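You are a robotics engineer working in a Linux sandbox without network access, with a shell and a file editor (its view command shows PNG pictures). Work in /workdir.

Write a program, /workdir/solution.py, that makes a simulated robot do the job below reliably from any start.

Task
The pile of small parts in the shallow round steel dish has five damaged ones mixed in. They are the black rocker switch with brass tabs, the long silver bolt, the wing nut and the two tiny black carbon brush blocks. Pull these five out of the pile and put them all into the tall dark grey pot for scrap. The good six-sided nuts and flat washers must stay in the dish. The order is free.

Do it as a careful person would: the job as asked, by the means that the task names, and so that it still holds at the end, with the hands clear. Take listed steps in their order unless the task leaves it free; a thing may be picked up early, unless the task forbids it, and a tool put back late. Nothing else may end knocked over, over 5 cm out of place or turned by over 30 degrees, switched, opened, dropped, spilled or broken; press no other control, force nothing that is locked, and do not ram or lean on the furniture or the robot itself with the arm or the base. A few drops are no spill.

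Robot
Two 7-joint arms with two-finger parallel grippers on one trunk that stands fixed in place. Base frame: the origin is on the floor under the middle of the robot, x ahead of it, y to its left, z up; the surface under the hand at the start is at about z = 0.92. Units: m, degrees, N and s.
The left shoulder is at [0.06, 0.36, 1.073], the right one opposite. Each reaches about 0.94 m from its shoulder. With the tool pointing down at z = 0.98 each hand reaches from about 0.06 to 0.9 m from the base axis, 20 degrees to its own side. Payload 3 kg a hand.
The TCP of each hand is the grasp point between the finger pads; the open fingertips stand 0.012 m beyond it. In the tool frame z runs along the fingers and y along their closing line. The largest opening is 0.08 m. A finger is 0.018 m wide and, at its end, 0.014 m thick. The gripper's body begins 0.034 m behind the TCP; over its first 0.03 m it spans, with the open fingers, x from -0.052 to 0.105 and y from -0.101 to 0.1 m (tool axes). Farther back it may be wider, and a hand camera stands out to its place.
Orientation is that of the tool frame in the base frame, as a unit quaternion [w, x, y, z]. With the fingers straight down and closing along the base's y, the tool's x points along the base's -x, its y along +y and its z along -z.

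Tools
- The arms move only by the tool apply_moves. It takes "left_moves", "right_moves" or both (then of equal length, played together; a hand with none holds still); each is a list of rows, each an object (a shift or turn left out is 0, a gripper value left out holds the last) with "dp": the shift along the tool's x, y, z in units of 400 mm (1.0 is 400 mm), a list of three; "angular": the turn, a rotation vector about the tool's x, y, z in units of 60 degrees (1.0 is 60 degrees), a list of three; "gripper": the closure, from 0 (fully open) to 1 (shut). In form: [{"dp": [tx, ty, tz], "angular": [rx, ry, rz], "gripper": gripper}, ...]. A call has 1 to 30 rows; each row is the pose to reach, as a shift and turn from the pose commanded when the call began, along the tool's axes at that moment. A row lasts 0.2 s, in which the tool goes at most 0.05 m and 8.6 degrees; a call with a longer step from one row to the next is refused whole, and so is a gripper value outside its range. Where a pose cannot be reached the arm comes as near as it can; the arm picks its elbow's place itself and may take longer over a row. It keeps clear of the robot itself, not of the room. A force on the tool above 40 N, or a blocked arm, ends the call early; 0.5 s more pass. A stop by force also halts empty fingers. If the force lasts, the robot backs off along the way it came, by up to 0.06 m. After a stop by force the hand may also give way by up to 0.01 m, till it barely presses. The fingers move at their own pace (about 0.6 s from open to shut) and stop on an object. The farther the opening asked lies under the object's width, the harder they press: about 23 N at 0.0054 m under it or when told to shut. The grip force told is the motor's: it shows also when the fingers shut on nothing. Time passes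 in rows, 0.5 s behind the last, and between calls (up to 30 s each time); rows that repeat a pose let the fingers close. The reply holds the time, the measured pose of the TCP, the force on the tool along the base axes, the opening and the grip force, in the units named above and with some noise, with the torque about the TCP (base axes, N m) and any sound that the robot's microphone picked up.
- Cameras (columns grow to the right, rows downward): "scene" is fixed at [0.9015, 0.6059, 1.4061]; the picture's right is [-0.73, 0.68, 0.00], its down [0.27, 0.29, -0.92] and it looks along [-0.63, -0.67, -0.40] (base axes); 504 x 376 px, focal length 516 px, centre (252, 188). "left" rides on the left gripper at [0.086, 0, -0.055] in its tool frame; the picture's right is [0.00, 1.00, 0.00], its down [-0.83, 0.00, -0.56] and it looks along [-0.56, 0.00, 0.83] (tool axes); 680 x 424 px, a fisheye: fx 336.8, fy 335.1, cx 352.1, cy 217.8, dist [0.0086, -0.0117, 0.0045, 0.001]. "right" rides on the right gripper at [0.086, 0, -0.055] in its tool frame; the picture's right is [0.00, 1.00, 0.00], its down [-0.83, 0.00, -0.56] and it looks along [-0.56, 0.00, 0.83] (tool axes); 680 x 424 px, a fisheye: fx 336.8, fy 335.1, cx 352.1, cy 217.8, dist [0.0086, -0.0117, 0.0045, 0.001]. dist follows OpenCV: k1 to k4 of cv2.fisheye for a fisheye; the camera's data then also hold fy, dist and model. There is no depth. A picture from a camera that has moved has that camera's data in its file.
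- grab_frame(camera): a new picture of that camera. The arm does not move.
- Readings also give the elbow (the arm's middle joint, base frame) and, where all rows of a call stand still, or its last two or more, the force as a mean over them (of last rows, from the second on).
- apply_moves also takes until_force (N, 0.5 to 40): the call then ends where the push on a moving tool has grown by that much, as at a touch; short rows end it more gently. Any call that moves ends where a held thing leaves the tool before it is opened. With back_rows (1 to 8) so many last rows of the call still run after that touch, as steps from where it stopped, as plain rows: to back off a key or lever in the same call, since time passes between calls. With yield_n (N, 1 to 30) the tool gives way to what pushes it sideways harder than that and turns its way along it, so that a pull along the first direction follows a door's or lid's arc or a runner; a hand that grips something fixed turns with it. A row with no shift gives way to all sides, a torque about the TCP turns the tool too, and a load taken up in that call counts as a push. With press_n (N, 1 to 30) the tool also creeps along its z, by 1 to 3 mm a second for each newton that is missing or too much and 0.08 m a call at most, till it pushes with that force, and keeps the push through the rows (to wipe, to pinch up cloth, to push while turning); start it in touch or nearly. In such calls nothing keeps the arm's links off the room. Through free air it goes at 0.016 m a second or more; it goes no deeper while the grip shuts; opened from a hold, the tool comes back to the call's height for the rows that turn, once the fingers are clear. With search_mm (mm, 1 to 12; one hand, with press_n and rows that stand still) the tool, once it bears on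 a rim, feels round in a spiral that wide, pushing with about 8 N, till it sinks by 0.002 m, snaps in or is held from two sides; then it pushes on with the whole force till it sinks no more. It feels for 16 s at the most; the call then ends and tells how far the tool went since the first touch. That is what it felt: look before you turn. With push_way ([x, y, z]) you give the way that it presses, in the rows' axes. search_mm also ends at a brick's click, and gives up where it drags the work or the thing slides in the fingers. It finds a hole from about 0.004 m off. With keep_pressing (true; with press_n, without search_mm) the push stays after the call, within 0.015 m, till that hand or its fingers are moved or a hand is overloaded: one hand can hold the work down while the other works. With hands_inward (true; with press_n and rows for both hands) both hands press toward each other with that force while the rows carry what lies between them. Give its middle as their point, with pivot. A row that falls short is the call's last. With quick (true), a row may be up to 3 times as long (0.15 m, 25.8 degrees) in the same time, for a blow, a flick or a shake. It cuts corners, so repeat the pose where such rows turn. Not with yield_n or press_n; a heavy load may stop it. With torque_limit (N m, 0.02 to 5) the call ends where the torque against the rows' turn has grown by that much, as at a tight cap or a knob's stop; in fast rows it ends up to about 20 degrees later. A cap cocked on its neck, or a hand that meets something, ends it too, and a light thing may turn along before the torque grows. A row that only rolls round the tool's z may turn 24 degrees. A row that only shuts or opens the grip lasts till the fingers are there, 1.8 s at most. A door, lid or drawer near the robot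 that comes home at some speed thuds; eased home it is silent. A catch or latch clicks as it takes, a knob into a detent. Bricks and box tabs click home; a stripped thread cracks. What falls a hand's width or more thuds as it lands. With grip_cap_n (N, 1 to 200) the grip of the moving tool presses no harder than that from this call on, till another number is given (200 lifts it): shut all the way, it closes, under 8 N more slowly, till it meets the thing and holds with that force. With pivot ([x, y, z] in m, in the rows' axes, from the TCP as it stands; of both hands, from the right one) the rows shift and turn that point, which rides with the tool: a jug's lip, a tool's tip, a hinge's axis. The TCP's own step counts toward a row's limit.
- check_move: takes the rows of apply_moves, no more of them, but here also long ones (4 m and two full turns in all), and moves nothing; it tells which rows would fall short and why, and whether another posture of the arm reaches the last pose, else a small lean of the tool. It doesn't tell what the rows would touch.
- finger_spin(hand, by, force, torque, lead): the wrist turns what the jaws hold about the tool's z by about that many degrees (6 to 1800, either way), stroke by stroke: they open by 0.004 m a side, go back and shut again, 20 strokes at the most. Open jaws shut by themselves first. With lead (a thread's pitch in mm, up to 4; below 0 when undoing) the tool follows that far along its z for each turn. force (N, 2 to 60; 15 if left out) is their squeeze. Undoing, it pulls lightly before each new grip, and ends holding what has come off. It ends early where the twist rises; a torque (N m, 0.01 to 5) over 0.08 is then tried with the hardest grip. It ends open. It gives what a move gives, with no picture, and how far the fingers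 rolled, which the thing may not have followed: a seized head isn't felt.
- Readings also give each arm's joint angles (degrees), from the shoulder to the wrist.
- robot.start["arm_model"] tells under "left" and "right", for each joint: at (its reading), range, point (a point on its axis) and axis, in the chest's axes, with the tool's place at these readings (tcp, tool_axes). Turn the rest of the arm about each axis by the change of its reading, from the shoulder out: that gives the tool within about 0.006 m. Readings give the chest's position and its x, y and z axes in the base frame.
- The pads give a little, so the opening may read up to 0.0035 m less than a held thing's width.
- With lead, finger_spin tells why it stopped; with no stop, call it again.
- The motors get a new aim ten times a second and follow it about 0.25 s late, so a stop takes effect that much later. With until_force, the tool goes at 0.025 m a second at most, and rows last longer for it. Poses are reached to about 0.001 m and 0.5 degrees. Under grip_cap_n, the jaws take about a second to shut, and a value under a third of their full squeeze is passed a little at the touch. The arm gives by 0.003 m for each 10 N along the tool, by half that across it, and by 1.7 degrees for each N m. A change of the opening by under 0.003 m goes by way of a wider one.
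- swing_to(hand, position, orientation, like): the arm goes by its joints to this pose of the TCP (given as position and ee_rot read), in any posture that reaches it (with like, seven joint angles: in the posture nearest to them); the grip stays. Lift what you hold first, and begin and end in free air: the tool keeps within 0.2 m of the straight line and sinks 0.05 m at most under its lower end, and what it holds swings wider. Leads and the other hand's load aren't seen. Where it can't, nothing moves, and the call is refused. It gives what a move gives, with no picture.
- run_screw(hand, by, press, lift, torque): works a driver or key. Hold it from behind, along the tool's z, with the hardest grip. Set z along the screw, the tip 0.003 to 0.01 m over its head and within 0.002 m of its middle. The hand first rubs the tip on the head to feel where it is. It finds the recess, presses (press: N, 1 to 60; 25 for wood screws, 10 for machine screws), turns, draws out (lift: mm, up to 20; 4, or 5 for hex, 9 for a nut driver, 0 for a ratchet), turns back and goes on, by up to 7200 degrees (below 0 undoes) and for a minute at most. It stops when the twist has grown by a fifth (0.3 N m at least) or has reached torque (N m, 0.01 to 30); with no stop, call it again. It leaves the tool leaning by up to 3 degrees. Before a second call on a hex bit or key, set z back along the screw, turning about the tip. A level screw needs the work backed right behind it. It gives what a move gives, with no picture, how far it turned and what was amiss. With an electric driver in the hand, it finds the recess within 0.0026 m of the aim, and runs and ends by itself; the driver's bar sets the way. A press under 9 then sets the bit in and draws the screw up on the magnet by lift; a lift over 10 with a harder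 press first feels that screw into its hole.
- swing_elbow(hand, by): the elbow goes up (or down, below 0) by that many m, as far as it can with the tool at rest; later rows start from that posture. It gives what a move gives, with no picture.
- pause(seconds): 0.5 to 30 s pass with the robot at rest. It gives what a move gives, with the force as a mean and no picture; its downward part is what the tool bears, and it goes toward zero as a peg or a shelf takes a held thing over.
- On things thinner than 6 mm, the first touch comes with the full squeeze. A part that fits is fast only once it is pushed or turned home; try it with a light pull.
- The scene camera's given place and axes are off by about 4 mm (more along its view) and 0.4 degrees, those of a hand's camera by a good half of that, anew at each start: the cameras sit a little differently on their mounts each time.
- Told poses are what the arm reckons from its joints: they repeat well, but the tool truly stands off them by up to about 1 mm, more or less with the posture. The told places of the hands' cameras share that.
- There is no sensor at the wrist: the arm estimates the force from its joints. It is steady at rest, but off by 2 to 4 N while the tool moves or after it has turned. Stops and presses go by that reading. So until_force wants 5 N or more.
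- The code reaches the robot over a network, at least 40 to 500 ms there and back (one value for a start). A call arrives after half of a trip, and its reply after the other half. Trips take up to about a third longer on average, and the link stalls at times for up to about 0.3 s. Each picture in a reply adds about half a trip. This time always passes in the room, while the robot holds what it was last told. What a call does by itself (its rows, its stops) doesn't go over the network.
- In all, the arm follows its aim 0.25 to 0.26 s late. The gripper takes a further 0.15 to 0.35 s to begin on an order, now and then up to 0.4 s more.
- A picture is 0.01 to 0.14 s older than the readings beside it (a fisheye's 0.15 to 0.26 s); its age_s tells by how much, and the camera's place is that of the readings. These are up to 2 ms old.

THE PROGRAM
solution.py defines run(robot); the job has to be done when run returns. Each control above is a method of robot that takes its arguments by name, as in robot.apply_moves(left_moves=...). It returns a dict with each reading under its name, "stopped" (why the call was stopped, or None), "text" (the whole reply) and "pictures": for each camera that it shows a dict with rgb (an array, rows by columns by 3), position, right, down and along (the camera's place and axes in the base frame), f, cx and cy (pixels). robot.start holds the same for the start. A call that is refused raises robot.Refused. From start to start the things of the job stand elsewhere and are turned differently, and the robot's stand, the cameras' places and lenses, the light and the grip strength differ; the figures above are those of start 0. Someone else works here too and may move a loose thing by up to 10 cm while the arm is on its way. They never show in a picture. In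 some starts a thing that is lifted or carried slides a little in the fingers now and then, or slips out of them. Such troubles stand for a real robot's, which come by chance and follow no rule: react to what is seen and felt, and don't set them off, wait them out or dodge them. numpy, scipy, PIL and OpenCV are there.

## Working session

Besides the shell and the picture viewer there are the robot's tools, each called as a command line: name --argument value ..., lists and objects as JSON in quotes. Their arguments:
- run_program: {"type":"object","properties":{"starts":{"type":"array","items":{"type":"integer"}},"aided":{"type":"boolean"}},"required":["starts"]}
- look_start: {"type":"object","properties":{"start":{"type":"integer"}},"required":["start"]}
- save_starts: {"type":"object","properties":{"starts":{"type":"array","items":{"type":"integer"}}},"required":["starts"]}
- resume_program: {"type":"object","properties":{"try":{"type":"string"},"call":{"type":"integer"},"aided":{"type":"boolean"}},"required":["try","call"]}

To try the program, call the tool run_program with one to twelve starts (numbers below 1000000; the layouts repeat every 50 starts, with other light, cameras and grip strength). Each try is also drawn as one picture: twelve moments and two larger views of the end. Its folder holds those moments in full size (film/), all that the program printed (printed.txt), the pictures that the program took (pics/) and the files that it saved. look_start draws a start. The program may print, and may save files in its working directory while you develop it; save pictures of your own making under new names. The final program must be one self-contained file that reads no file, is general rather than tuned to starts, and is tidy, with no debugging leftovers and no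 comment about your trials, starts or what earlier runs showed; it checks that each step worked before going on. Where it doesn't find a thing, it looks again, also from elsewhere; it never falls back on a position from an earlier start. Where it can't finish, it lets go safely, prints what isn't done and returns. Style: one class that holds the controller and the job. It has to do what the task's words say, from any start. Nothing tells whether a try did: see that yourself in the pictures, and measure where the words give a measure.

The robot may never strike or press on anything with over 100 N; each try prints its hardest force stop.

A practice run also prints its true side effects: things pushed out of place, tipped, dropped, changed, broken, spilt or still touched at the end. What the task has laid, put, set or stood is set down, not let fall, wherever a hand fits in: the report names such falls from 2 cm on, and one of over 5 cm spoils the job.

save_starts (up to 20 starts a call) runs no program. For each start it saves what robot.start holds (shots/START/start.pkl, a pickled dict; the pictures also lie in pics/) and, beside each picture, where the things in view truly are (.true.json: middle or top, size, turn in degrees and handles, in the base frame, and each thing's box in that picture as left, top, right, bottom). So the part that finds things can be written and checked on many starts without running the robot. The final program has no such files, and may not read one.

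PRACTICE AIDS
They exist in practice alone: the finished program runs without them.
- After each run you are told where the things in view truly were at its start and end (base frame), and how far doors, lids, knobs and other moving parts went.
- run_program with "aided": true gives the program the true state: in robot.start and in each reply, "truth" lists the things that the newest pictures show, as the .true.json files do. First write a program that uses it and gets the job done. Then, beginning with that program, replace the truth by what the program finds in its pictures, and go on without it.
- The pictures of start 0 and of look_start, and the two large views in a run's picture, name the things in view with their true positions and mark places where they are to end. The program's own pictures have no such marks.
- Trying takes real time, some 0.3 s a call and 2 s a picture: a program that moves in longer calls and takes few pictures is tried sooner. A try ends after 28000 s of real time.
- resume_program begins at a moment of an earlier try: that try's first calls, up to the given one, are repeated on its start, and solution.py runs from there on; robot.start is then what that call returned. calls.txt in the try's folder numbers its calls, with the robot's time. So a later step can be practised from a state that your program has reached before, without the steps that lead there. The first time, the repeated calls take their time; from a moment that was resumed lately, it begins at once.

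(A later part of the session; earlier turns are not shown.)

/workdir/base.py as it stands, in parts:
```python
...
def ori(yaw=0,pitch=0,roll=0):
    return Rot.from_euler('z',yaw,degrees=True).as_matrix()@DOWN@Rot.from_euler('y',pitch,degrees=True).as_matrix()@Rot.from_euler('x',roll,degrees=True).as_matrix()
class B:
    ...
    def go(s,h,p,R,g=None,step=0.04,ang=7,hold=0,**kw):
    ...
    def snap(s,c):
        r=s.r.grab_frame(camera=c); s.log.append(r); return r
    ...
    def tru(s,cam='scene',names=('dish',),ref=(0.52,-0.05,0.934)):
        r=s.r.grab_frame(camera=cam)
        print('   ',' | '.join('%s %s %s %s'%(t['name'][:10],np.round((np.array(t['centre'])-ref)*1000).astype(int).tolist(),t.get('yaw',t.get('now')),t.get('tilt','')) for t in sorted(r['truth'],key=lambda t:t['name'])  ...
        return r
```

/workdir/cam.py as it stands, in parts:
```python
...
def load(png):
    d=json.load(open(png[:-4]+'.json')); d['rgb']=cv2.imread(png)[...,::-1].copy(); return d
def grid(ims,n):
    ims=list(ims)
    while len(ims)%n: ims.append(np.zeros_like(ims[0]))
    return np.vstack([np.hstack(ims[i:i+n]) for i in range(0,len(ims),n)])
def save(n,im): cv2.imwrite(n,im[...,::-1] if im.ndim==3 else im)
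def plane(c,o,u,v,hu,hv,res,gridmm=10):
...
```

run_program --starts '[0]' --aided true

```text
start 0: the program ran to its end; ended at 34 s after 26 calls; force stops 0; side effects: parts dish is still touched; picture: runs/007_start0/film.png
truly, at the start (base frame, m): spare switch middle [0.502, -0.08, 0.941], turned 90.0 degrees; steel quench pot middle [0.576, 0.261, 0.968], turned 11.0 degrees; bolt middle [0.569, -0.048, 0.943], turned 88.0 degrees; worn carbon brush middle [0.486, -0.076, 0.941], turned 91.0 degrees; used carbon brush middle [0.492, -0.017, 0.942], turned 90.0 degrees; wing nut middle [0.472, -0.05, 0.944], turned 90.0 degrees; nut middle [0.538, -0.095, 0.938], turned 90.0 degrees; nut middle [0.519, -0.062, 0.938], turned 90.0 degrees; washer middle [0.55, -0.064, 0.935], turned 90.0 degrees; steel parts dish middle [0.52, -0.05, 0.941], turned 90.0 degrees; nut middle [0.519, -0.038, 0.938], turned 90.0 degrees; washer middle [0.55, -0.036, 0.935], turned 90.0 degrees; washer middle [0.532, -0.006, 0.935], turned 90.0 degrees; dusting brush middle [0.66, -0.41, 0.928], turned 98.0 degrees; top right small parts cabinet drawer middle [0.4, -0.644, 1.089], slid to 0.0 (shut 0.0, open 0.125); steel flat bar middle [0.59, -0.51, 0.924], turned 90.0 degrees
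truly, at the end (base frame, m): spare switch middle [0.499, -0.062, 0.941], turned 88.0 degrees; steel quench pot middle [0.576, 0.261, 0.968], turned 11.0 degrees; bolt middle [0.567, -0.031, 0.943], turned 86.0 degrees; worn carbon brush middle [0.484, -0.058, 0.941], turned 90.0 degrees; used carbon brush middle [0.491, 0.004, 0.942], turned 89.0 degrees; wing nut middle [0.471, -0.03, 0.944], turned 89.0 degrees; washer middle [0.532, 0.012, 0.935], turned 88.0 degrees; nut middle [0.518, -0.019, 0.938], turned 88.0 degrees; washer middle [0.549, -0.019, 0.935], turned 88.0 degrees; steel parts dish middle [0.518, -0.03, 0.941], turned 88.0 degrees; nut middle [0.517, -0.044, 0.938], turned 88.0 degrees; washer middle [0.548, -0.047, 0.935], turned 88.0 degrees; nut middle [0.535, -0.078, 0.938], turned 88.0 degrees; pin spanner middle [0.731, 0.093, 0.924], turned 96.0 degrees; brush box flap middle [0.8, -0.075, 0.936], turned to -0.0 degrees (shut 0.0, open 130.0); carbon brush box middle [0.8, -0.075, 0.928], turned 104.0 degrees
truly, parts that move: top right small parts cabinet drawer slides from 0 (shut) to 125 (open) mm: 0 at the start, 0 to 0 on the way, 0 at the end; middle right small parts cabinet drawer slides from 0 (shut) to 125 (open) mm: 0 at the start, 0 to 0 on the way, 0 at the end; top middle small parts cabinet drawer slides from 0 (shut) to 125 (open) mm: 0 at the start, 0 to 0 on the way, 0 at the end; bottom right small parts cabinet drawer slides from 0 (shut) to 125 (open) mm: 0 at the start, 0 to 0 on the way, 0 at the end; middle middle small parts cabinet drawer slides from 0 (shut) to 125 (open) mm: 0 at the start, 0 to 0 on the way, 0 at the end; brush box flap turns from 0 (shut) to 130 (open) degrees: -0 at the start, -0 to -0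 on the way, -0 at the end
 []
clock: 8.0
left_position: [0.4197, 0.0097, 0.9326]
left_ee_rot: [-0.001, -0.002, 1.0, 0.0]
left_ft_force: [-0.8, -0.6, 2.4]
left_torque: [-0.05, 0.01, 0.01]
left_opening: 0.0
left_grip_force: 16.8
left_joint angles: [15.8, 4.8, 28.3, 136.0, -3.4, 39.9, 46.8]
left_elbow: [0.144, 0.295, 1.382]
 : [[1.0, 0.0, 0.0], [0.0, 1.0, 0.0], [0.0, 0.0, 1.0]]
stopped in row 10 (left hand): the force on the tool changed by as much as was asked; the commanded pose now lies on the row's line, as far along as the tool got
[0.4198, 0.0096, 0.9326] [-0.6, -1.2, 1.9]
go [-99.8  59.8  60. ] err [ 0.2 -0.2  0. ] None F [-0.5, -2.2, -1.4] op 0.0 16.3 []
go [-9.7 35.6 60.4] err [ 0.3 -0.4  0.4] None F [-1.3, -1.1, -1.0] op 0.0 16.5 []
go [-10.3  36.2   8. ] err [-0.3  0.2  0. ] None F [-1.0, -0.3, 1.0] op 0.0 16.8 []
go [-9.6 35.8  0.3] err [ 0.4 -0.2  6.3] stopped in row 12 (left hand): the force on the tool changed by as much as was asked; the commanded pose now lies on the row's line, as far along as the tool got F [1.2, -0.8, 0.9] op 0.0 15.8 []
[0.5104, -0.0142, 0.9463] [1.2, -1.0, 1.0]
go [-9.4 35.9  4.2] err [ 0.6 -0.1  0.2] None F [0.7, -1.9, -0.3] op 0.0 15.9 []
go [-0.2 36.1  4.3] err [-0.2  0.1  0.3] None F [-0.5, -1.4, 0.1] op 0.0 16.2 []
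go [ 0.1 58.2  5.8] err [ 0.1 -1.8  1.8] None F [-0.2, -7.5, 3.2] op 0.0 16.3 []
    bolt [48, 9, 9] 86.0 0 | steel part [-1, 9, 7] 89.0 0 | wing nut [-49, 10, 10] 89.0 0
h 4 dish at 7.0
go [-9.9 42.8  9.2] err [ 0.1 -0.2  0.2] None F [0.7, -0.6, -0.4] op 0.0 16.1 []
go [-0.5 43.3  9.2] err [-0.5  0.3  0.2] None F [-1.2, -2.0, -0.1] op 0.0 16.8 []
go [-0.7 66.  10.7] err [-0.7 -1.   1.7] None F [0.0, -5.8, 0.8] op 0.0 16.8 []
    bolt [47, 14, 9] 85.0 0 | steel part [-1, 16, 7] 88.0 0 | wing nut [-49, 16, 10] 88.0 0
h 9 dish at 12.0
go [-10.7  48.6  14. ] err [-0.7  0.6  0. ] None F [0.6, -0.9, 0.9] op 0.0 16.9 []
go [-0.5 47.8 14.9] err [-0.5 -0.2  0.9] None F [-0.9, -2.7, 0.3] op 0.0 16.7 []
go [-0.7 70.3 15.5] err [-0.7 -1.7  1.5] None F [-0.4, -6.8, 0.6] op 0.0 16.5 []
    bolt [47, 17, 9] 85.0 0 | steel part [-1, 18, 7] 88.0 0 | wing nut [-49, 19, 10] 88.0 0
h 14 dish at 15.0
go [-10.7  51.1  20.9] err [-0.7  0.1  0.9] None F [-0.3, -0.5, -1.0] op 0.0 16.5 []
go [-0.5 51.  20. ] err [-0.5  0.   0. ] None F [-1.2, -1.5, 1.0] op 0.0 16.4 []
go [-0.3 73.9 21.1] err [-0.3 -1.1  1.1] None F [0.1, -5.8, 1.7] op 0.0 16.8 []
    bolt [47, 19, 9] 86.0 0 | steel part [-2, 20, 7] 88.0 0 | wing nut [-49, 20, 10] 89.0 0
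h 20 dish at 17.0
```

```bash
cd /workdir; cat > m2.py <<'E'
from cam import *
C=pickle.load(open('cal006.pkl','rb')); D=pickle.load(open('cal005.pkl','rb'))
o=np.array([0.52,-0.05,0.934])
def P(c,p,u,hu=0.03,hv=0.0125,dz=0):
    im=plane(c,o+np.array(p)/1000+[0,0,dz],u,[0,0,-1],hu,hv,0.0001,5)
    return (255*(im/255)**0.7).astype(np.uint8)
ims=[P(C[3],[-9,-30,7.5],[0,1,0]),P(C[3],[-48,0,7.5],[0,1,0]),P(C[3],[-28,30,7.5],[0,1,0]),
P(C[4],[-9,-30,7.5],[0,1,0]),P(C[4],[-48,0,7.5],[0,1,0]),P(C[4],[-28,30,7.5],[0,1,0]),
P(D[4],[-33,-30,7.5],[0,1,0],dz=-.001),P(D[4],[-48,0,7.5],[0,1,0],dz=-.001),P(D[4],[-28,30,7.5],[0,1,0],dz=-.001),
P(D[3],[-33,-30,7.5],[0,1,0],dz=-.001),P(D[4],[49,0,7.5],[0,1,0],dz=-.001),P(D[3],[49,0,7.5],[0,1,0],dz=-.001)]
save('v/a.png',grid(ims,3))
E
python3 m2.py
```

```text
(no output)
```

View /workdir/v/a.png

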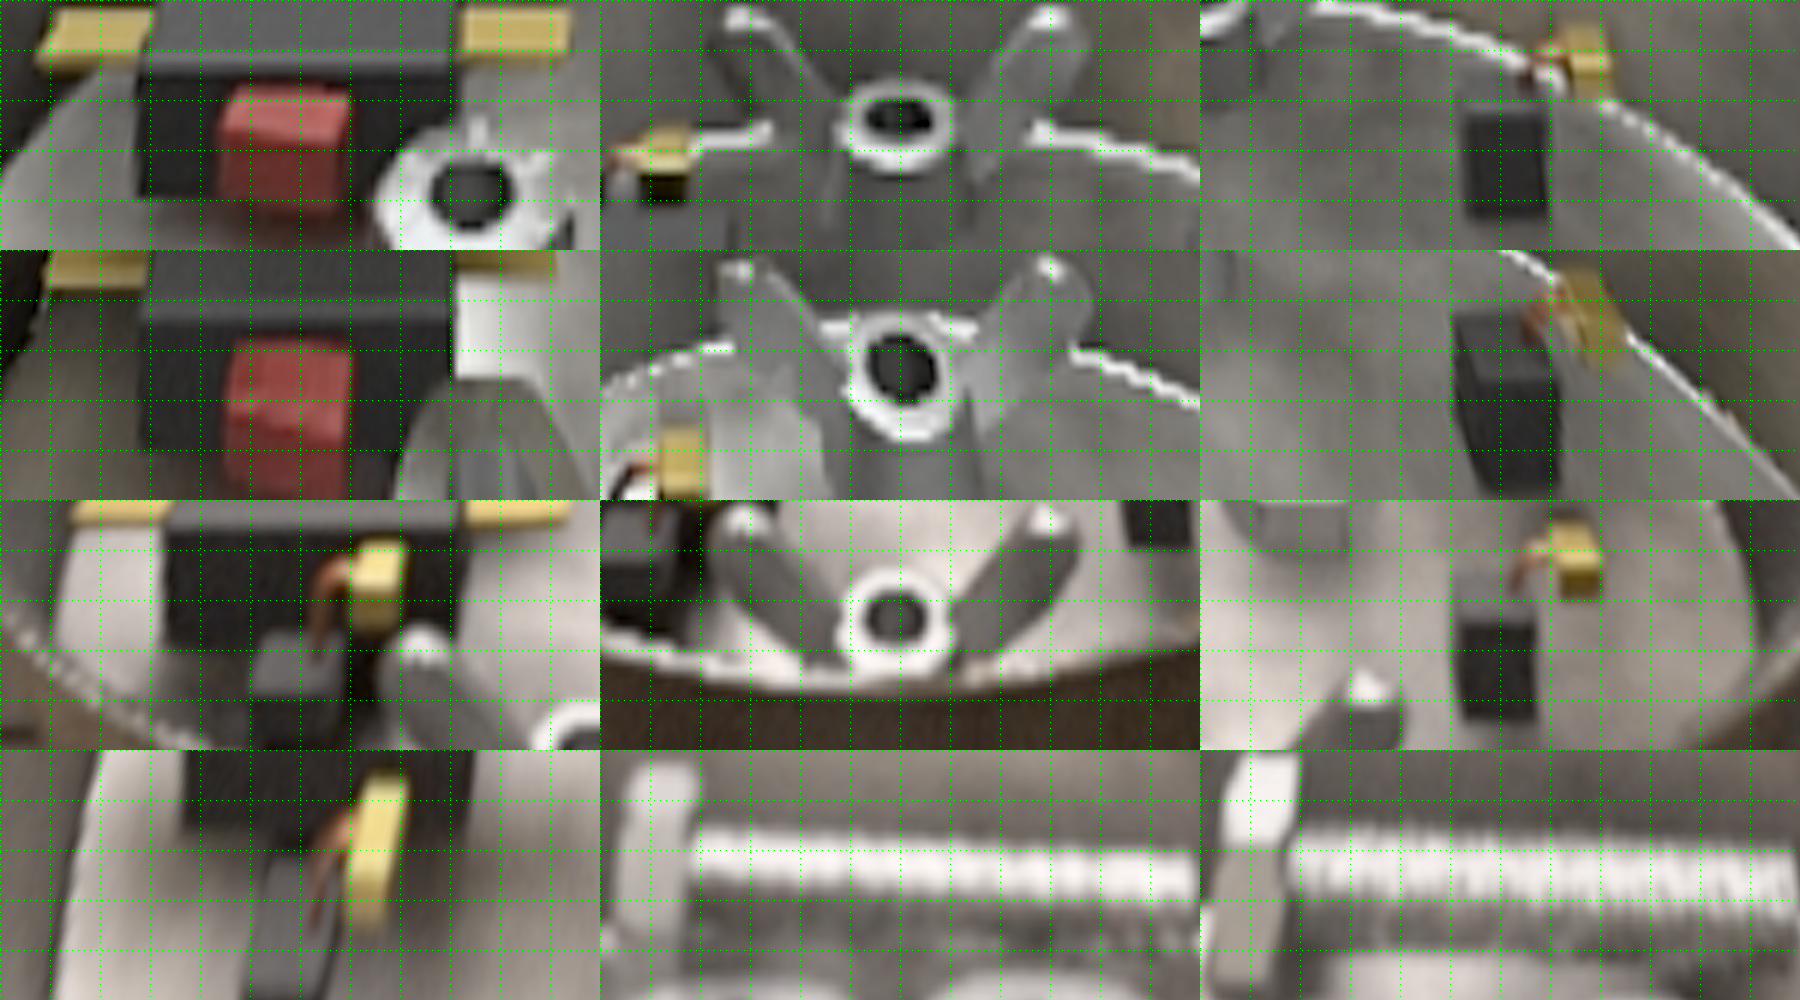

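```bash
cd /workdir; cat >> base.py <<'E'
    def P(s,x,y,h): return s.ref+np.array([x,y,h])/1000+[0,0,0.0003]
    def drop(s,pot,R,op):
        p,_=s.cmd['left']; l=s.loud; s.loud=False
        s.go('left',[p[0],p[1],1.06],R); s.snap('left')
        s.go('left',[pot[0],pot[1],1.06],R)
        s.loud=True
        s.go('left',[pot[0],pot[1],0.984],R,step=0.02)
        s.tru('left',names=('bolt','wing','switch','carbon brush'))
        s.go('left',[pot[0],pot[1],0.984],R,g=1-op/80,hold=3)
        s.loud=False
        s.go('left',[pot[0],pot[1],1.06],R)
        s.go('left',[0.52,-0.05,1.06],R); s.loud=l
        s.tru('left',names=('nut','washer','dish','switch','carbon brush','bolt'))
    def pick(s,path,R,op,cap=None):
        s.loud=False
        s.go('left',s.P(path[0][0],path[0][1],60),R,g=1-op/80,hold=2)
        s.go('left',s.P(*path[0]),R,step=0.02); s.loud=True
        for q in path[1:]: s.go('left',s.P(*q),R,step=0.003,hold=1)
        s.snap('left')
        kw={'grip_cap_n':cap} if cap else {}
        s.go('left',s.P(*path[-1]),R,g=1,hold=4,**kw)
        s.snap('left')
        s.go('left',s.P(path[-1][0],path[-1][1],40),R,step=0.008)
E
cat base.py > solution.py; cat >> solution.py <<'E'
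def run(robot):
    b=B(robot)
    b.go('right',[0.35,-0.42,1.3],ori())
    pot=[0.576,0.261]
    pm=lambda h,w:np.sqrt((62+0.33*h)**2-w*w)-14.3
    R=ori(90)
    b.go('left',[0.52,-0.05,1.06],R)
    print('BOLT'); b.pick([(pm(h,11)+0.7-6.5,-2,h) for h in (22,12,4.5)],R,13); b.drop(pot,R,18)
    print('USED'); b.pick([(-28,31,22),(-28,31,2)],R,13); b.drop(pot,R,14)
    print('WING'); b.pick([(-(pm(h,19)+0.7-5),10,h) for h in (24,16,9)],R,10); b.drop(pot,R,14)
    print('SWITCH'); b.pick([(-18,-10.5,24),(-18,-10.5,8.7)],R,23,12); b.drop(pot,R,26)
    print('WORN'); b.pick([(-32,-25,24),(-32,-25,2)],R,14,200); b.drop(pot,R,14)
    b.go('left',[0.615,0.261,1.11],ori(0,34)); b.snap('left')
    b.save()
E
```

```text
(no output)
```

run_program --starts '[0]' --aided true

```text
start 0: the program ran to its end; ended at 104 s after 86 calls; force stops 0; side effects: none; picture: runs/008_start0/film.png
truly, at the start (base frame, m): spare switch middle [0.502, -0.08, 0.941], turned 90.0 degrees; steel quench pot middle [0.576, 0.261, 0.968], turned 11.0 degrees; bolt middle [0.569, -0.048, 0.943], turned 88.0 degrees; worn carbon brush middle [0.486, -0.076, 0.941], turned 91.0 degrees; used carbon brush middle [0.492, -0.017, 0.942], turned 90.0 degrees; wing nut middle [0.472, -0.05, 0.944], turned 90.0 degrees; nut middle [0.538, -0.095, 0.938], turned 90.0 degrees; nut middle [0.519, -0.062, 0.938], turned 90.0 degrees; washer middle [0.55, -0.064, 0.935], turned 90.0 degrees; steel parts dish middle [0.52, -0.05, 0.941], turned 90.0 degrees; nut middle [0.519, -0.038, 0.938], turned 90.0 degrees; washer middle [0.55, -0.036, 0.935], turned 90.0 degrees; washer middle [0.532, -0.006, 0.935], turned 90.0 degrees; dusting brush middle [0.66, -0.41, 0.928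], turned 98.0 degrees; top right small parts cabinet drawer middle [0.4, -0.644, 1.089], slid to 0.0 (shut 0.0, open 0.125); steel flat bar middle [0.59, -0.51, 0.924], turned 90.0 degrees
truly, at the end (base frame, m): spare switch middle [0.589, 0.257, 0.937], turned 123.0 degrees; steel quench pot middle [0.576, 0.261, 0.968], turned 11.0 degrees; bolt middle [0.555, 0.265, 0.93], turned 82.0 degrees; worn carbon brush middle [0.568, 0.278, 0.929], turned 96.0 degrees; used carbon brush middle [0.576, 0.29, 0.929], turned 73.0 degrees; wing nut middle [0.566, 0.251, 0.934], turned 103.0 degrees; grinder plug middle [0.81, 0.259, 0.933], turned 110.0 degrees; pin spanner middle [0.731, 0.093, 0.924], turned 96.0 degrees; combination pliers handle middle [0.797, 0.366, 0.929], turned to 0.0 degrees (shut 0.0, open 32.0); combination pliers middle [0.782, 0.394, 0.929], turned -2.0 degrees; washer middle [0.532, -0.006, 0.935], turned 89.0 degrees; insulating tape middle [0.8, 0.47, 0.929], turned 90.0 degrees; washer middle [0.544, -0.036, 0.935], turned 89.0 degrees; diagonal pliers middle [0.926, 0.254, 0.929], turned 81.0 degrees; nut middle [0.519, -0.038, 0.938], turned 89.0 degrees; steel parts dish middle [0.52, -0.05, 0.941], turned 89.0 degrees
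truly, parts that move: top right small parts cabinet drawer slides from 0 (shut) to 125 (open) mm: 0 at the start, 0 to 0 on the way, 0 at the end; middle right small parts cabinet drawer slides from 0 (shut) to 125 (open) mm: 0 at the start, 0 to 0 on the way, 0 at the end; top middle small parts cabinet drawer slides from 0 (shut) to 125 (open) mm: 0 at the start, 0 to 0 on the way, 0 at the end; bottom right small parts cabinet drawer slides from 0 (shut) to 125 (open) mm: 0 at the start, 0 to 0 on the way, 0 at the end; middle middle small parts cabinet drawer slides from 0 (shut) to 125 (open) mm: 0 at the start, 0 to 0 on the way, 0 at the end; brush box flap turns from 0 (shut) to 130 (open) degrees: -0 at the start, -0 to -0 on the way, -0 at the end; spare switch rocker turns from -10 (shut) to 10 (open) degrees: -10 at the start, -10 to -10 on the way, -10 at the end; combination pliers handle turns from 0 (shut) to 32 (open) degrees: 0 at the start, 0 to 0 on the way, 0 at the end
| worn carbo [-34, -26, 7] 91.0 0
go [ 55.5 310.9  38. ] err [-0.5 -0.1  0. ] None F [0.9, 1.0, 1.4] op 0.0143 0.1 []
    bolt [35, 315, -4] 82.0 155 | nut [-1, 12, 4] 89.0 0 | nut [-1, -12, 4] 90.0 0 | nut [17, -45, 4] 89.0 0 | spare swit [-18, -30, 7] 90.0 0 | spare swit [-7, -30, 7] -10.0  | steel part [0, 0, 7] 89.0 0 | used carbo [56, 314, -2] 90.0 0 | washer [24, 14, 1] 89.0 0 | washer [26, -12, 1] 86.0 0 | washer [12, 44, 1] 89.0 0 | wing nut [48, 297, 0] 97.0 0 | worn carbo [-34, -26, 7] 91.0 0
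SWITCH
go [-18.2 -10.5   9. ] err [-0.2  0.   0. ] None F [1.3, 0.9, 1.8] op 0.0232 0.2 []
go [-18.4 -10.6   9.2] err [-0.4 -0.1  0.2] None F [0.8, 1.0, 1.5] op 0.0173 11.3 []
go [-17.7 -10.4  41.1] err [0.3 0.1 0.8] None F [3.0, 2.0, 1.3] op 0.0173 10.5 []
go [ 55.9 311.4  38.1] err [-0.1  0.4  0.1] None F [2.4, 0.8, 3.6] op 0.0175 11.3 []
    bolt [35, 315, -4] 82.0 155 | spare swit [55, 291, 45] 90.0 38 | used carbo [56, 314, -2] 90.0 0 | wing nut [48, 297, 0] 97.0 0 | worn carbo [-34, -26, 7] 91.0 0
go [ 55.8 311.1  38.3] err [-0.2  0.1  0.3] None F [2.4, 0.5, 3.0] op 0.0255 0.0 []
    bolt [35, 315, -4] 82.0 155 | nut [-1, -12, 4] 90.0 0 | nut [-1, 12, 4] 89.0 0 | nut [17, -45, 4] 89.0 0 | spare swit [69, 307, 3] 123.0 90 | steel part [0, 0, 7] 89.0 0 | used carbo [56, 340, -5] 70.0 61 | washer [26, -12, 1] 86.0 0 | washer [24, 14, 1] 89.0 0 | washer [12, 44, 1] 89.0 0 | wing nut [46, 301, 0] 103.0 0 | worn carbo [-34, -26, 7] 91.0 0
WORN
go [-31.9 -25.5   3.2] err [ 0.1 -0.5  0.9] None F [3.2, 0.3, 3.4] op 0.0135 0.0 []
go [-32.  -25.5   2.8] err [ 0.  -0.5  0.5] None F [2.8, -0.4, 1.0] op 0.005 22.7 []
go [-32.4 -25.   40.7] err [-0.4  0.   0.4] None F [2.7, 0.0, 0.7] op 0.005 23.0 []
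go [ 56.1 310.4  38.1] err [ 0.1 -0.6  0.1] None F [2.6, 1.4, 1.6] op 0.005 23.2 []
    bolt [35, 315, -4] 82.0 155 | spare swit [69, 307, 3] 123.0 90 | used carbo [56, 340, -5] 70.0 61 | wing nut [46, 301, 0] 103.0 0 | worn carbo [56, 309, 45] 90.0 1
go [ 56.2 310.3  38.1] err [ 0.2 -0.7  0.1] None F [2.5, 1.9, 0.8] op 0.014 0.0 []
    bolt [35, 315, -4] 82.0 155 | nut [-1, 12, 4] 89.0 0 | nut [-1, -12, 4] 90.0 0 | nut [17, -45, 4] 89.0 0 | spare swit [69, 307, 3] 123.0 90 | steel part [0, 0, 7] 89.0 0 | used carbo [56, 340, -5] 73.0 61 | washer [24, 14, 1] 89.0 0 | washer [26, -12, 1] 86.0 0 | washer [12, 44, 1] 89.0 0 | wing nut [46, 301, 0] 103.0 0 | worn carbo [48, 328, -5] 96.0 58
go [ 95.1 311.1 163.6] err [ 0.1  0.1 -0.4] None F [-0.3, -3.6, 1.8] op 0.014 0.1 []
```

```bash
cd /workdir; cut -c1-330 runs/008_start0/printed.txt | head -34; python3 -c "
from cam import *
L=pickle.load(open('runs/008_start0/log.pkl','rb'))
I=[r['pictures']['left']['rgb'] for r in L]
ims=[cv2.resize(i[214:424,220:480],None,fx=1.5,fy=1.5,interpolation=cv2.INTER_CUBIC) for i in I[:-1]]
save('v/a.png',grid([ims[k*3+j] for j in range(3) for k in range(5)],5))
save('v/b.png',cv2.resize(I[-1][110:330,240:460],None,fx=3,fy=3,interpolation=cv2.INTER_CUBIC))
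"
```

```text
BOLT
go [44.5 -2.3 13.3] err [-0.4 -0.3  1. ] None F [0.1, 0.5, 5.3] op 0.013 0.1 []
go [42.1 -2.4  6.6] err [-0.3 -0.4  1.8] None F [0.8, 2.3, 5.7] op 0.013 0.1 []
go [42.2 -2.3  5.9] err [-0.2 -0.3  1.1] None F [1.7, 3.6, 6.0] op 0.0085 23.3 []
go [42.2 -1.9 40.5] err [-0.2  0.1  0.2] None F [2.0, 2.1, -1.5] op 0.0085 22.8 []
go [ 56.  311.   37.8] err [ 0.   0.  -0.2] None F [2.0, 1.7, 1.8] op 0.0085 23.3 []
    bolt [57, 315, 40] 88.0 4 | spare swit [-17, -30, 7] 90.0 0 | used carbo [-27, 34, 8] 90.0 0 | wing nut [-47, 0, 10] 90.0 0 | worn carbo [-33, -26, 7] 91.0 0
go [ 56.  310.9  38.2] err [ 0.  -0.1  0.2] None F [2.4, 1.7, 2.0] op 0.0185 0.1 []
    bolt [35, 315, -4] 82.0 155 | nut [0, -12, 4] 90.0 0 | nut [0, 12, 4] 90.0 0 | nut [18, -45, 4] 90.0 0 | spare swit [-17, -30, 7] 90.0 0 | spare swit [-7, -30, 7] -10.0  | steel part [0, 0, 7] 90.0 0 | used carbo [-27, 34, 8] 90.0 0 | washer [25, 14, 1] 89.0 0 | washer [26, -12, 1] 87.0 0 | washer [12, 44, 1] 90.0 0 | wing n
USED
go [-28.1  30.3   3.2] err [-0.1 -0.7  0.9] None F [2.3, 1.0, 4.5] op 0.0125 0.1 []
go [-28.1  30.3   3.1] err [-0.1 -0.7  0.8] None F [2.2, 0.7, 3.7] op 0.0053 23.3 []
go [-28.   31.2  40.3] err [0.  0.2 0. ] None F [1.6, 0.9, 0.2] op 0.0053 22.9 []
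go [ 56.4 310.6  38.5] err [ 0.4 -0.4  0.5] None F [0.4, 1.6, 2.0] op 0.0053 22.8 []
    bolt [35, 315, -4] 82.0 155 | spare swit [-17, -30, 7] 90.0 0 | used carbo [56, 314, 44] 90.0 0 | wing nut [-47, 0, 10] 90.0 0 | worn carbo [-33, -26, 7] 91.0 0
go [ 56.2 310.9  38.4] err [ 0.2 -0.1  0.4] None F [1.7, 1.8, 2.5] op 0.0143 0.1 []
    bolt [35, 315, -4] 82.0 155 | nut [0, -12, 4] 90.0 0 | nut [0, 12, 4] 90.0 0 | nut [18, -45, 4] 90.0 0 | spare swit [-17, -30, 7] 90.0 0 | spare swit [-7, -30, 7] -10.0  | steel part [0, 0, 7] 90.0 0 | used carbo [56, 314, -2] 90.0 0 | washer [25, 14, 1] 89.0 0 | washer [26, -12, 1] 87.0 0 | washer [12, 44, 1] 90.0 0 | wing 
WING
go [-45.8   9.8  17.7] err [ 0.1 -0.2  1.4] None F [2.1, -0.3, 5.9] op 0.01 0.0 []
go [-43.6   9.7  11. ] err [-0.1 -0.3  1.7] None F [1.7, 0.1, 6.1] op 0.01 0.0 []
go [-43.5   9.5  10.4] err [ 0.  -0.5  1.1] None F [0.6, 1.2, 4.9] op 0.0022 22.9 []
go [-44.4   9.8  41. ] err [-0.9 -0.2  0.7] None F [3.0, 1.8, 0.9] op 0.0022 23.3 []
go [ 55.6 311.2  37.9] err [-0.4  0.2 -0.1] None F [0.8, 1.9, 1.9] op 0.0022 23.0 []
    bolt [35, 315, -4] 82.0 155 | spare swit [-18, -30, 7] 90.0 0 | used carbo [56, 314, -2] 90.0 0 | wing nut [55, 302, 36] 90.0 3 | worn carbo [-34, -26, 7] 91.0 0
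go [ 55.5 310.9  38. ] err [-0.5 -0.1  0. ] None F [0.9, 1.0, 1.4] op 0.0143 0.1 []
    bolt [35, 315, -4] 82.0 155 | nut [-1, 12, 4] 89.0 0 | nut [-1, -12, 4] 90.0 0 | nut [17, -45, 4] 89.0 0 | spare swit [-18, -30, 7] 90.0 0 | spare swit [-7, -30, 7] -10.0  | steel part [0, 0, 7] 89.0 0 | used carbo [56, 314, -2] 90.0 0 | washer [24, 14, 1] 89.0 0 | washer [26, -12, 1] 86.0 0 | washer [12, 44, 1] 89.0 0 | win
SWITCH
go [-18.2 -10.5   9. ] err [-0.2  0.   0. ] None F [1.3, 0.9, 1.8] op 0.0232 0.2 []
go [-18.4 -10.6   9.2] err [-0.4 -0.1  0.2] None F [0.8, 1.0, 1.5] op 0.0173 11.3 []
go [-17.7 -10.4  41.1] err [0.3 0.1 0.8] None F [3.0, 2.0, 1.3] op 0.0173 10.5 []
go [ 55.9 311.4  38.1] err [-0.1  0.4  0.1] None F [2.4, 0.8, 3.6] op 0.0175 11.3 []
    bolt [35, 315, -4] 82.0 155 | spare swit [55, 291, 45] 90.0 38 | used carbo [56, 314, -2] 90.0 0 | wing nut [48, 297, 0] 97.0 0 | worn carbo [-34, -26, 7] 91.0 0
go [ 55.8 311.1  38.3] err [-0.2  0.1  0.3] None F [2.4, 0.5, 3.0] op 0.0255 0.0 []
    bolt [35, 315, -4] 82.0 155 | nut [-1, -12, 4] 90.0 0 | nut [-1, 12, 4] 89.0 0 | nut [17, -45, 4] 89.0 0 | spare swit [69, 307, 3] 123.0 90 | steel part [0, 0, 7] 89.0 0 | used carbo [56, 340, -5] 70.0 61 | washer [26, -12, 1] 86.0 0 | washer [24, 14, 1] 89.0 0 | washer [12, 44, 1] 89.0 0 | wing nut [46, 301, 0] 103.0 0 | wo
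```

View /workdir/v/a.png

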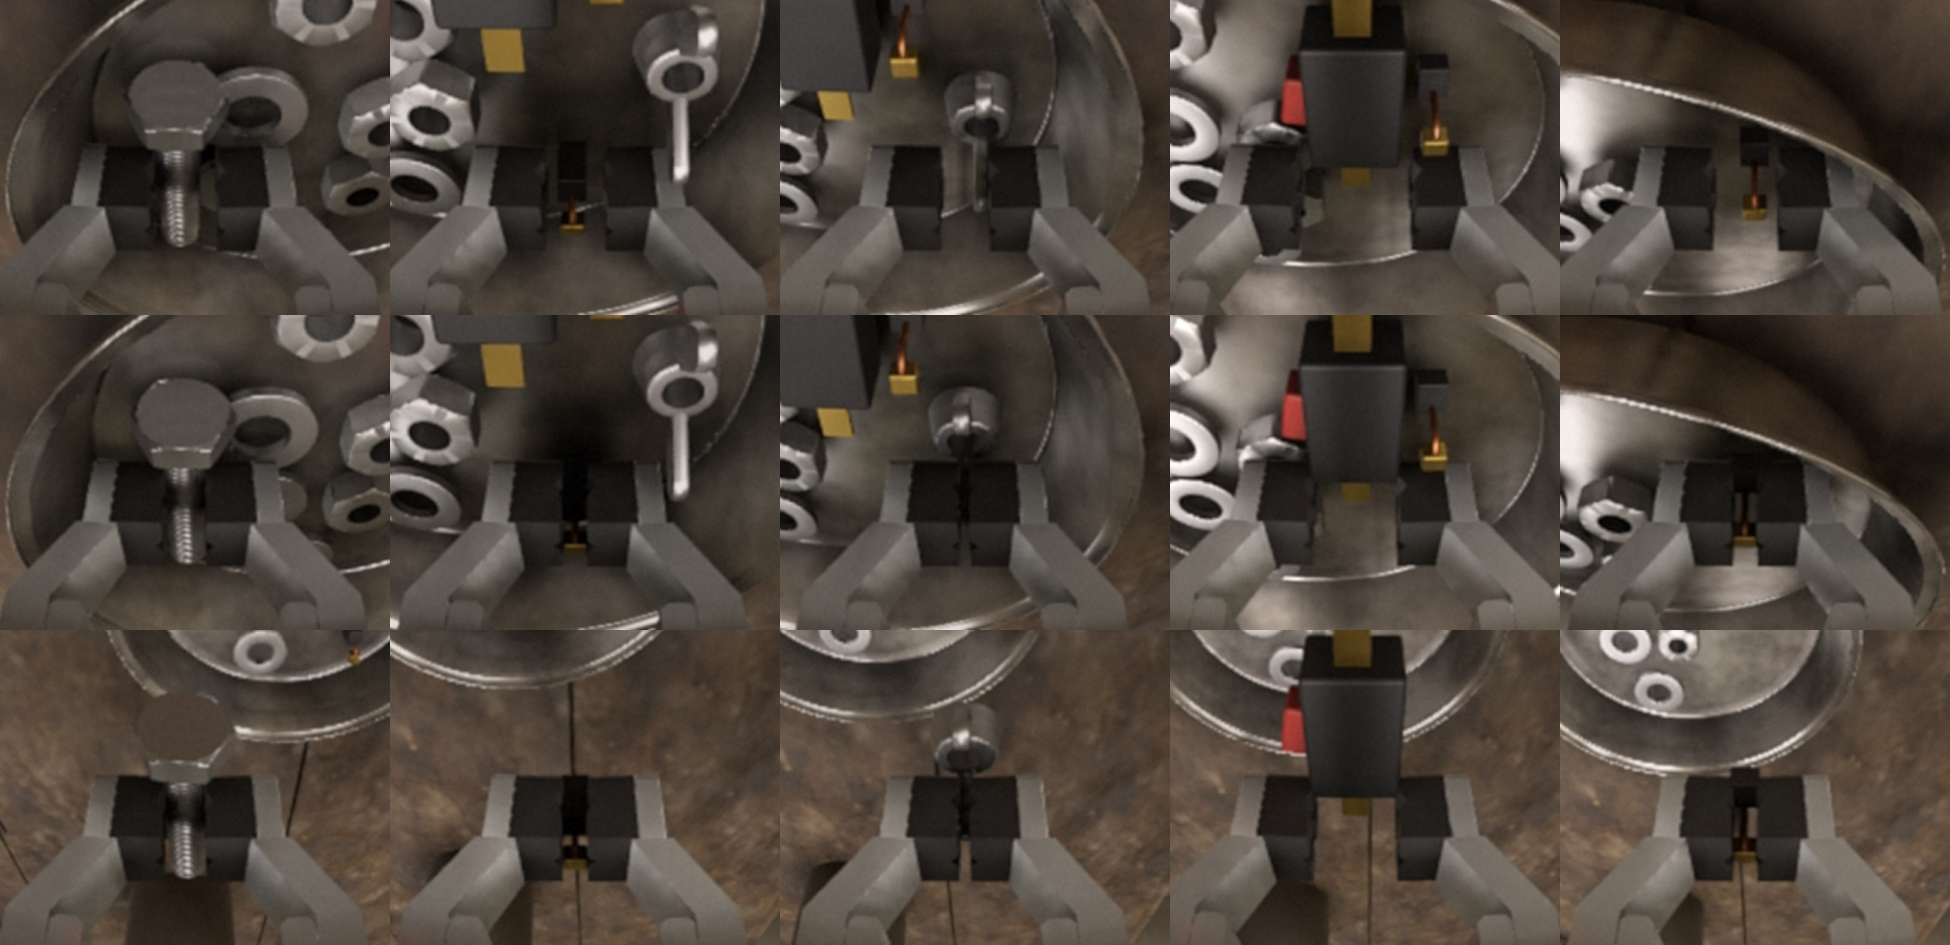

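View /workdir/v/b.png

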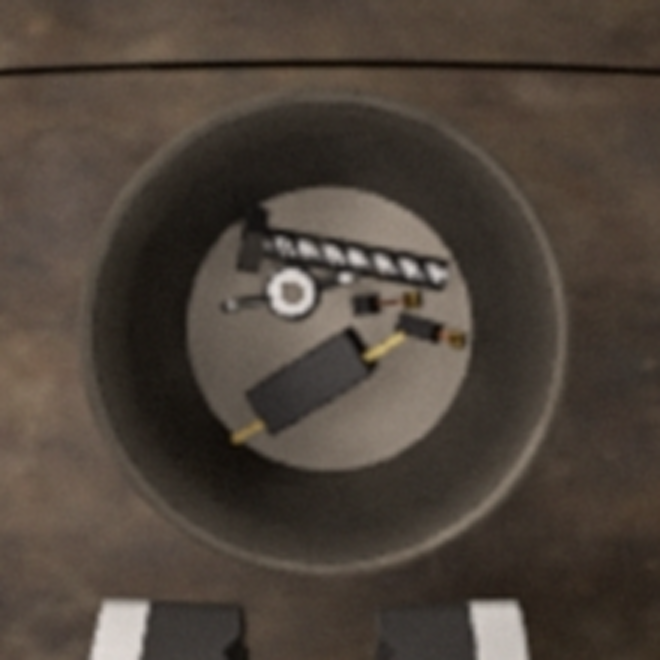

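```bash
cd /workdir; cat base.py > solution.py; cat >> solution.py <<'E'
NAMES=['bolt','used carbon brush','wing nut','spare switch','worn carbon brush']
def run(robot):
    b=B(robot); T={}; notes=[]
    def note(*a): notes.append(' '.join(map(str,a)))
    def upd(r,skip=()):
        for t in r['truth']:
            n=t['name']
            if n in ('nut','washer') or 'yaw' not in t: continue
            if n in T and n not in skip and np.linalg.norm(np.array(t['centre'])-T[n]['centre'])>0.006 and not(inpot(n)): note('t',b.last['clock'],'MOVED',n,T[n]['centre'],'->',t['centre'],t['yaw'],t['tilt'])
            T[n]=t
    def inpot(n): return n in NAMES and np.linalg.norm((np.array(T[n]['centre'])-T['steel quench pot']['centre'])[:2])<0.045 and T[n]['centre'][2]<0.965
    def look(skip=(),tag=''):
        r=b.snap('left'); r['tag']=tag; r['state']=b.last; upd(r,skip); return r
    upd(robot.start)
    b.go('right',[0.35,-0.42,1.3],ori())
    yaw=[0]
    def go(p,y,**k):
        n=int(abs(y-yaw[0])//120)+1; p0=b.cmd['left'][0]; y0=yaw[0]
        for i in range(1,n+1):
            r=b.go('left',p0+(np.array(p)-p0)*i/n,ori(y0+(y-y0)*i/n),**k)
            if r['stopped']: note('t',r['clock'],'STOP',r['stopped'],r['left_position'],r['left_opening'],r['text'].split('chest axes')[1][60:]); break
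        yaw[0]=y; return r
    def survey(c,tag):
        for y in (-200,-110,-20,70):
            go([c[0],c[1],1.04],y,g=0,hold=1); look(tag=tag)
            if tag=='s0': note('q',y,b.last['left_joint angles'])
    go([0.47,0.08,1.25],0); look(tag='over')
    c=np.array(T['spare switch']['centre'])+[0.018,0.03,0]
    go([c[0],c[1],1.15],-90); look(tag='mid')
    survey(T['steel parts dish']['centre'],'s0')
    pm=lambda h,w:np.sqrt((62+0.33*h)**2-w*w)-14.3
    for n in NAMES:
      for att in range(2):
        d=np.array(T['steel parts dish']['centre']); go([d[0],d[1],1.04],90,g=0,hold=1); look(tag='pre')
        d=np.array(T['steel parts dish']['centre']); d[2]=0.9463
        q=(np.array(T[n]['centre'])-d)*1000
        nom={'bolt':(49,2),'used carbon brush':(-28,33),'wing nut':(-48,0),'spare switch':(-18,-30),'worn carbon brush':(-34,-26)}[n]
        y=90; off=np.zeros(2)
        if np.hypot(*(q[:2]-nom))<4 and T[n]['tilt']<10 and abs(T[n]['yaw']-90)<8:
            path,op={'bolt':([(pm(h,11)+0.4-6.5,-2,h) for h in (22,12,4.5)],13),'used carbon brush':([(-28,31,22),(-28,31,3)],13),
             'wing nut':([(-(pm(h,19)+0.4-5),10,h) for h in (24,16,9)],10),'spare switch':([(-18,-10.5,24),(-18,-10.5,8.7)],23),'worn carbon brush':([(-32,-25,24),(-32,-25,2.5)],14)}[n]
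            off=(q[:2]-path[-1][:2])/1000
        else:
            note('odd',n,q.round(),T[n]); survey(T[n]['centre'],'odd'); y=(T[n]['yaw']+90)%180-90
            h=(T[n]['foot_top_z'][0]-0.934)*1000+2; path,op=[(q[0],q[1],h+25),(q[0],q[1],h)],30
        P=lambda v:d+np.array(v)/1000
        go(P([*path[0][:2],70]),y,g=1-op/80,hold=2); look(tag='hover'); go(P(path[0]),y,step=0.02)
        for v in path[1:]: go(P(v),y,step=0.003,hold=1)
        r=go(P(path[-1]),y,g=1,hold=4); o0=r['left_opening']
        p=P(path[-1]); pot=np.array(T['steel quench pot']['centre'])
        ok=not go([p[0],p[1],p[2]+0.035],y,step=0.01)['stopped'] and not go([p[0],p[1],1.06],y)['stopped']
        if ok: look([n],'held'); ok=not go([pot[0],pot[1]-0.07,1.08],y)['stopped']
        if ok:
            look([n],'pot'); pot=np.array(T['steel quench pot']['centre']); pot[:2]-=off
            ok=not go([pot[0],pot[1],1.06],y)['stopped']
        if ok:
            look([n],'pot2'); pot=np.array(T['steel quench pot']['centre']); pot[:2]-=off
            ok=not go([pot[0],pot[1],1.06],y)['stopped'] and not go([pot[0],pot[1],0.983],y,step=0.02)['stopped']
        if ok:
            look([n],'in'); note(n,'open',o0,b.last['left_opening'],'rel',((np.array(T[n]['centre'])-b.last['left_position'])*1000).round(),T[n]['yaw'],T[n]['tilt'])
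            go([pot[0],pot[1],0.983],y,g=1-(b.last['left_opening']+0.007)/0.08,hold=3); go([pot[0],pot[1],1.06],y)
            look([n],'after'); break
        look([n],'lost'); p=b.cmd['left'][0]; go([p[0],p[1],1.2],y,g=0); look([n],'lost2'); note('lost',n,T[n])
    pot=T['steel quench pot']['centre']; go([pot[0],pot[1],1.1],0,g=0)
    b.go('left',[pot[0]+0.039,pot[1],1.09],ori(0,34)); look(tag='final')
    note('in pot',[inpot(n) for n in NAMES])
    open('notes.txt','w').write('\n'.join(notes)+'\n')
    b.save()
E
```

```text
(no output)
```

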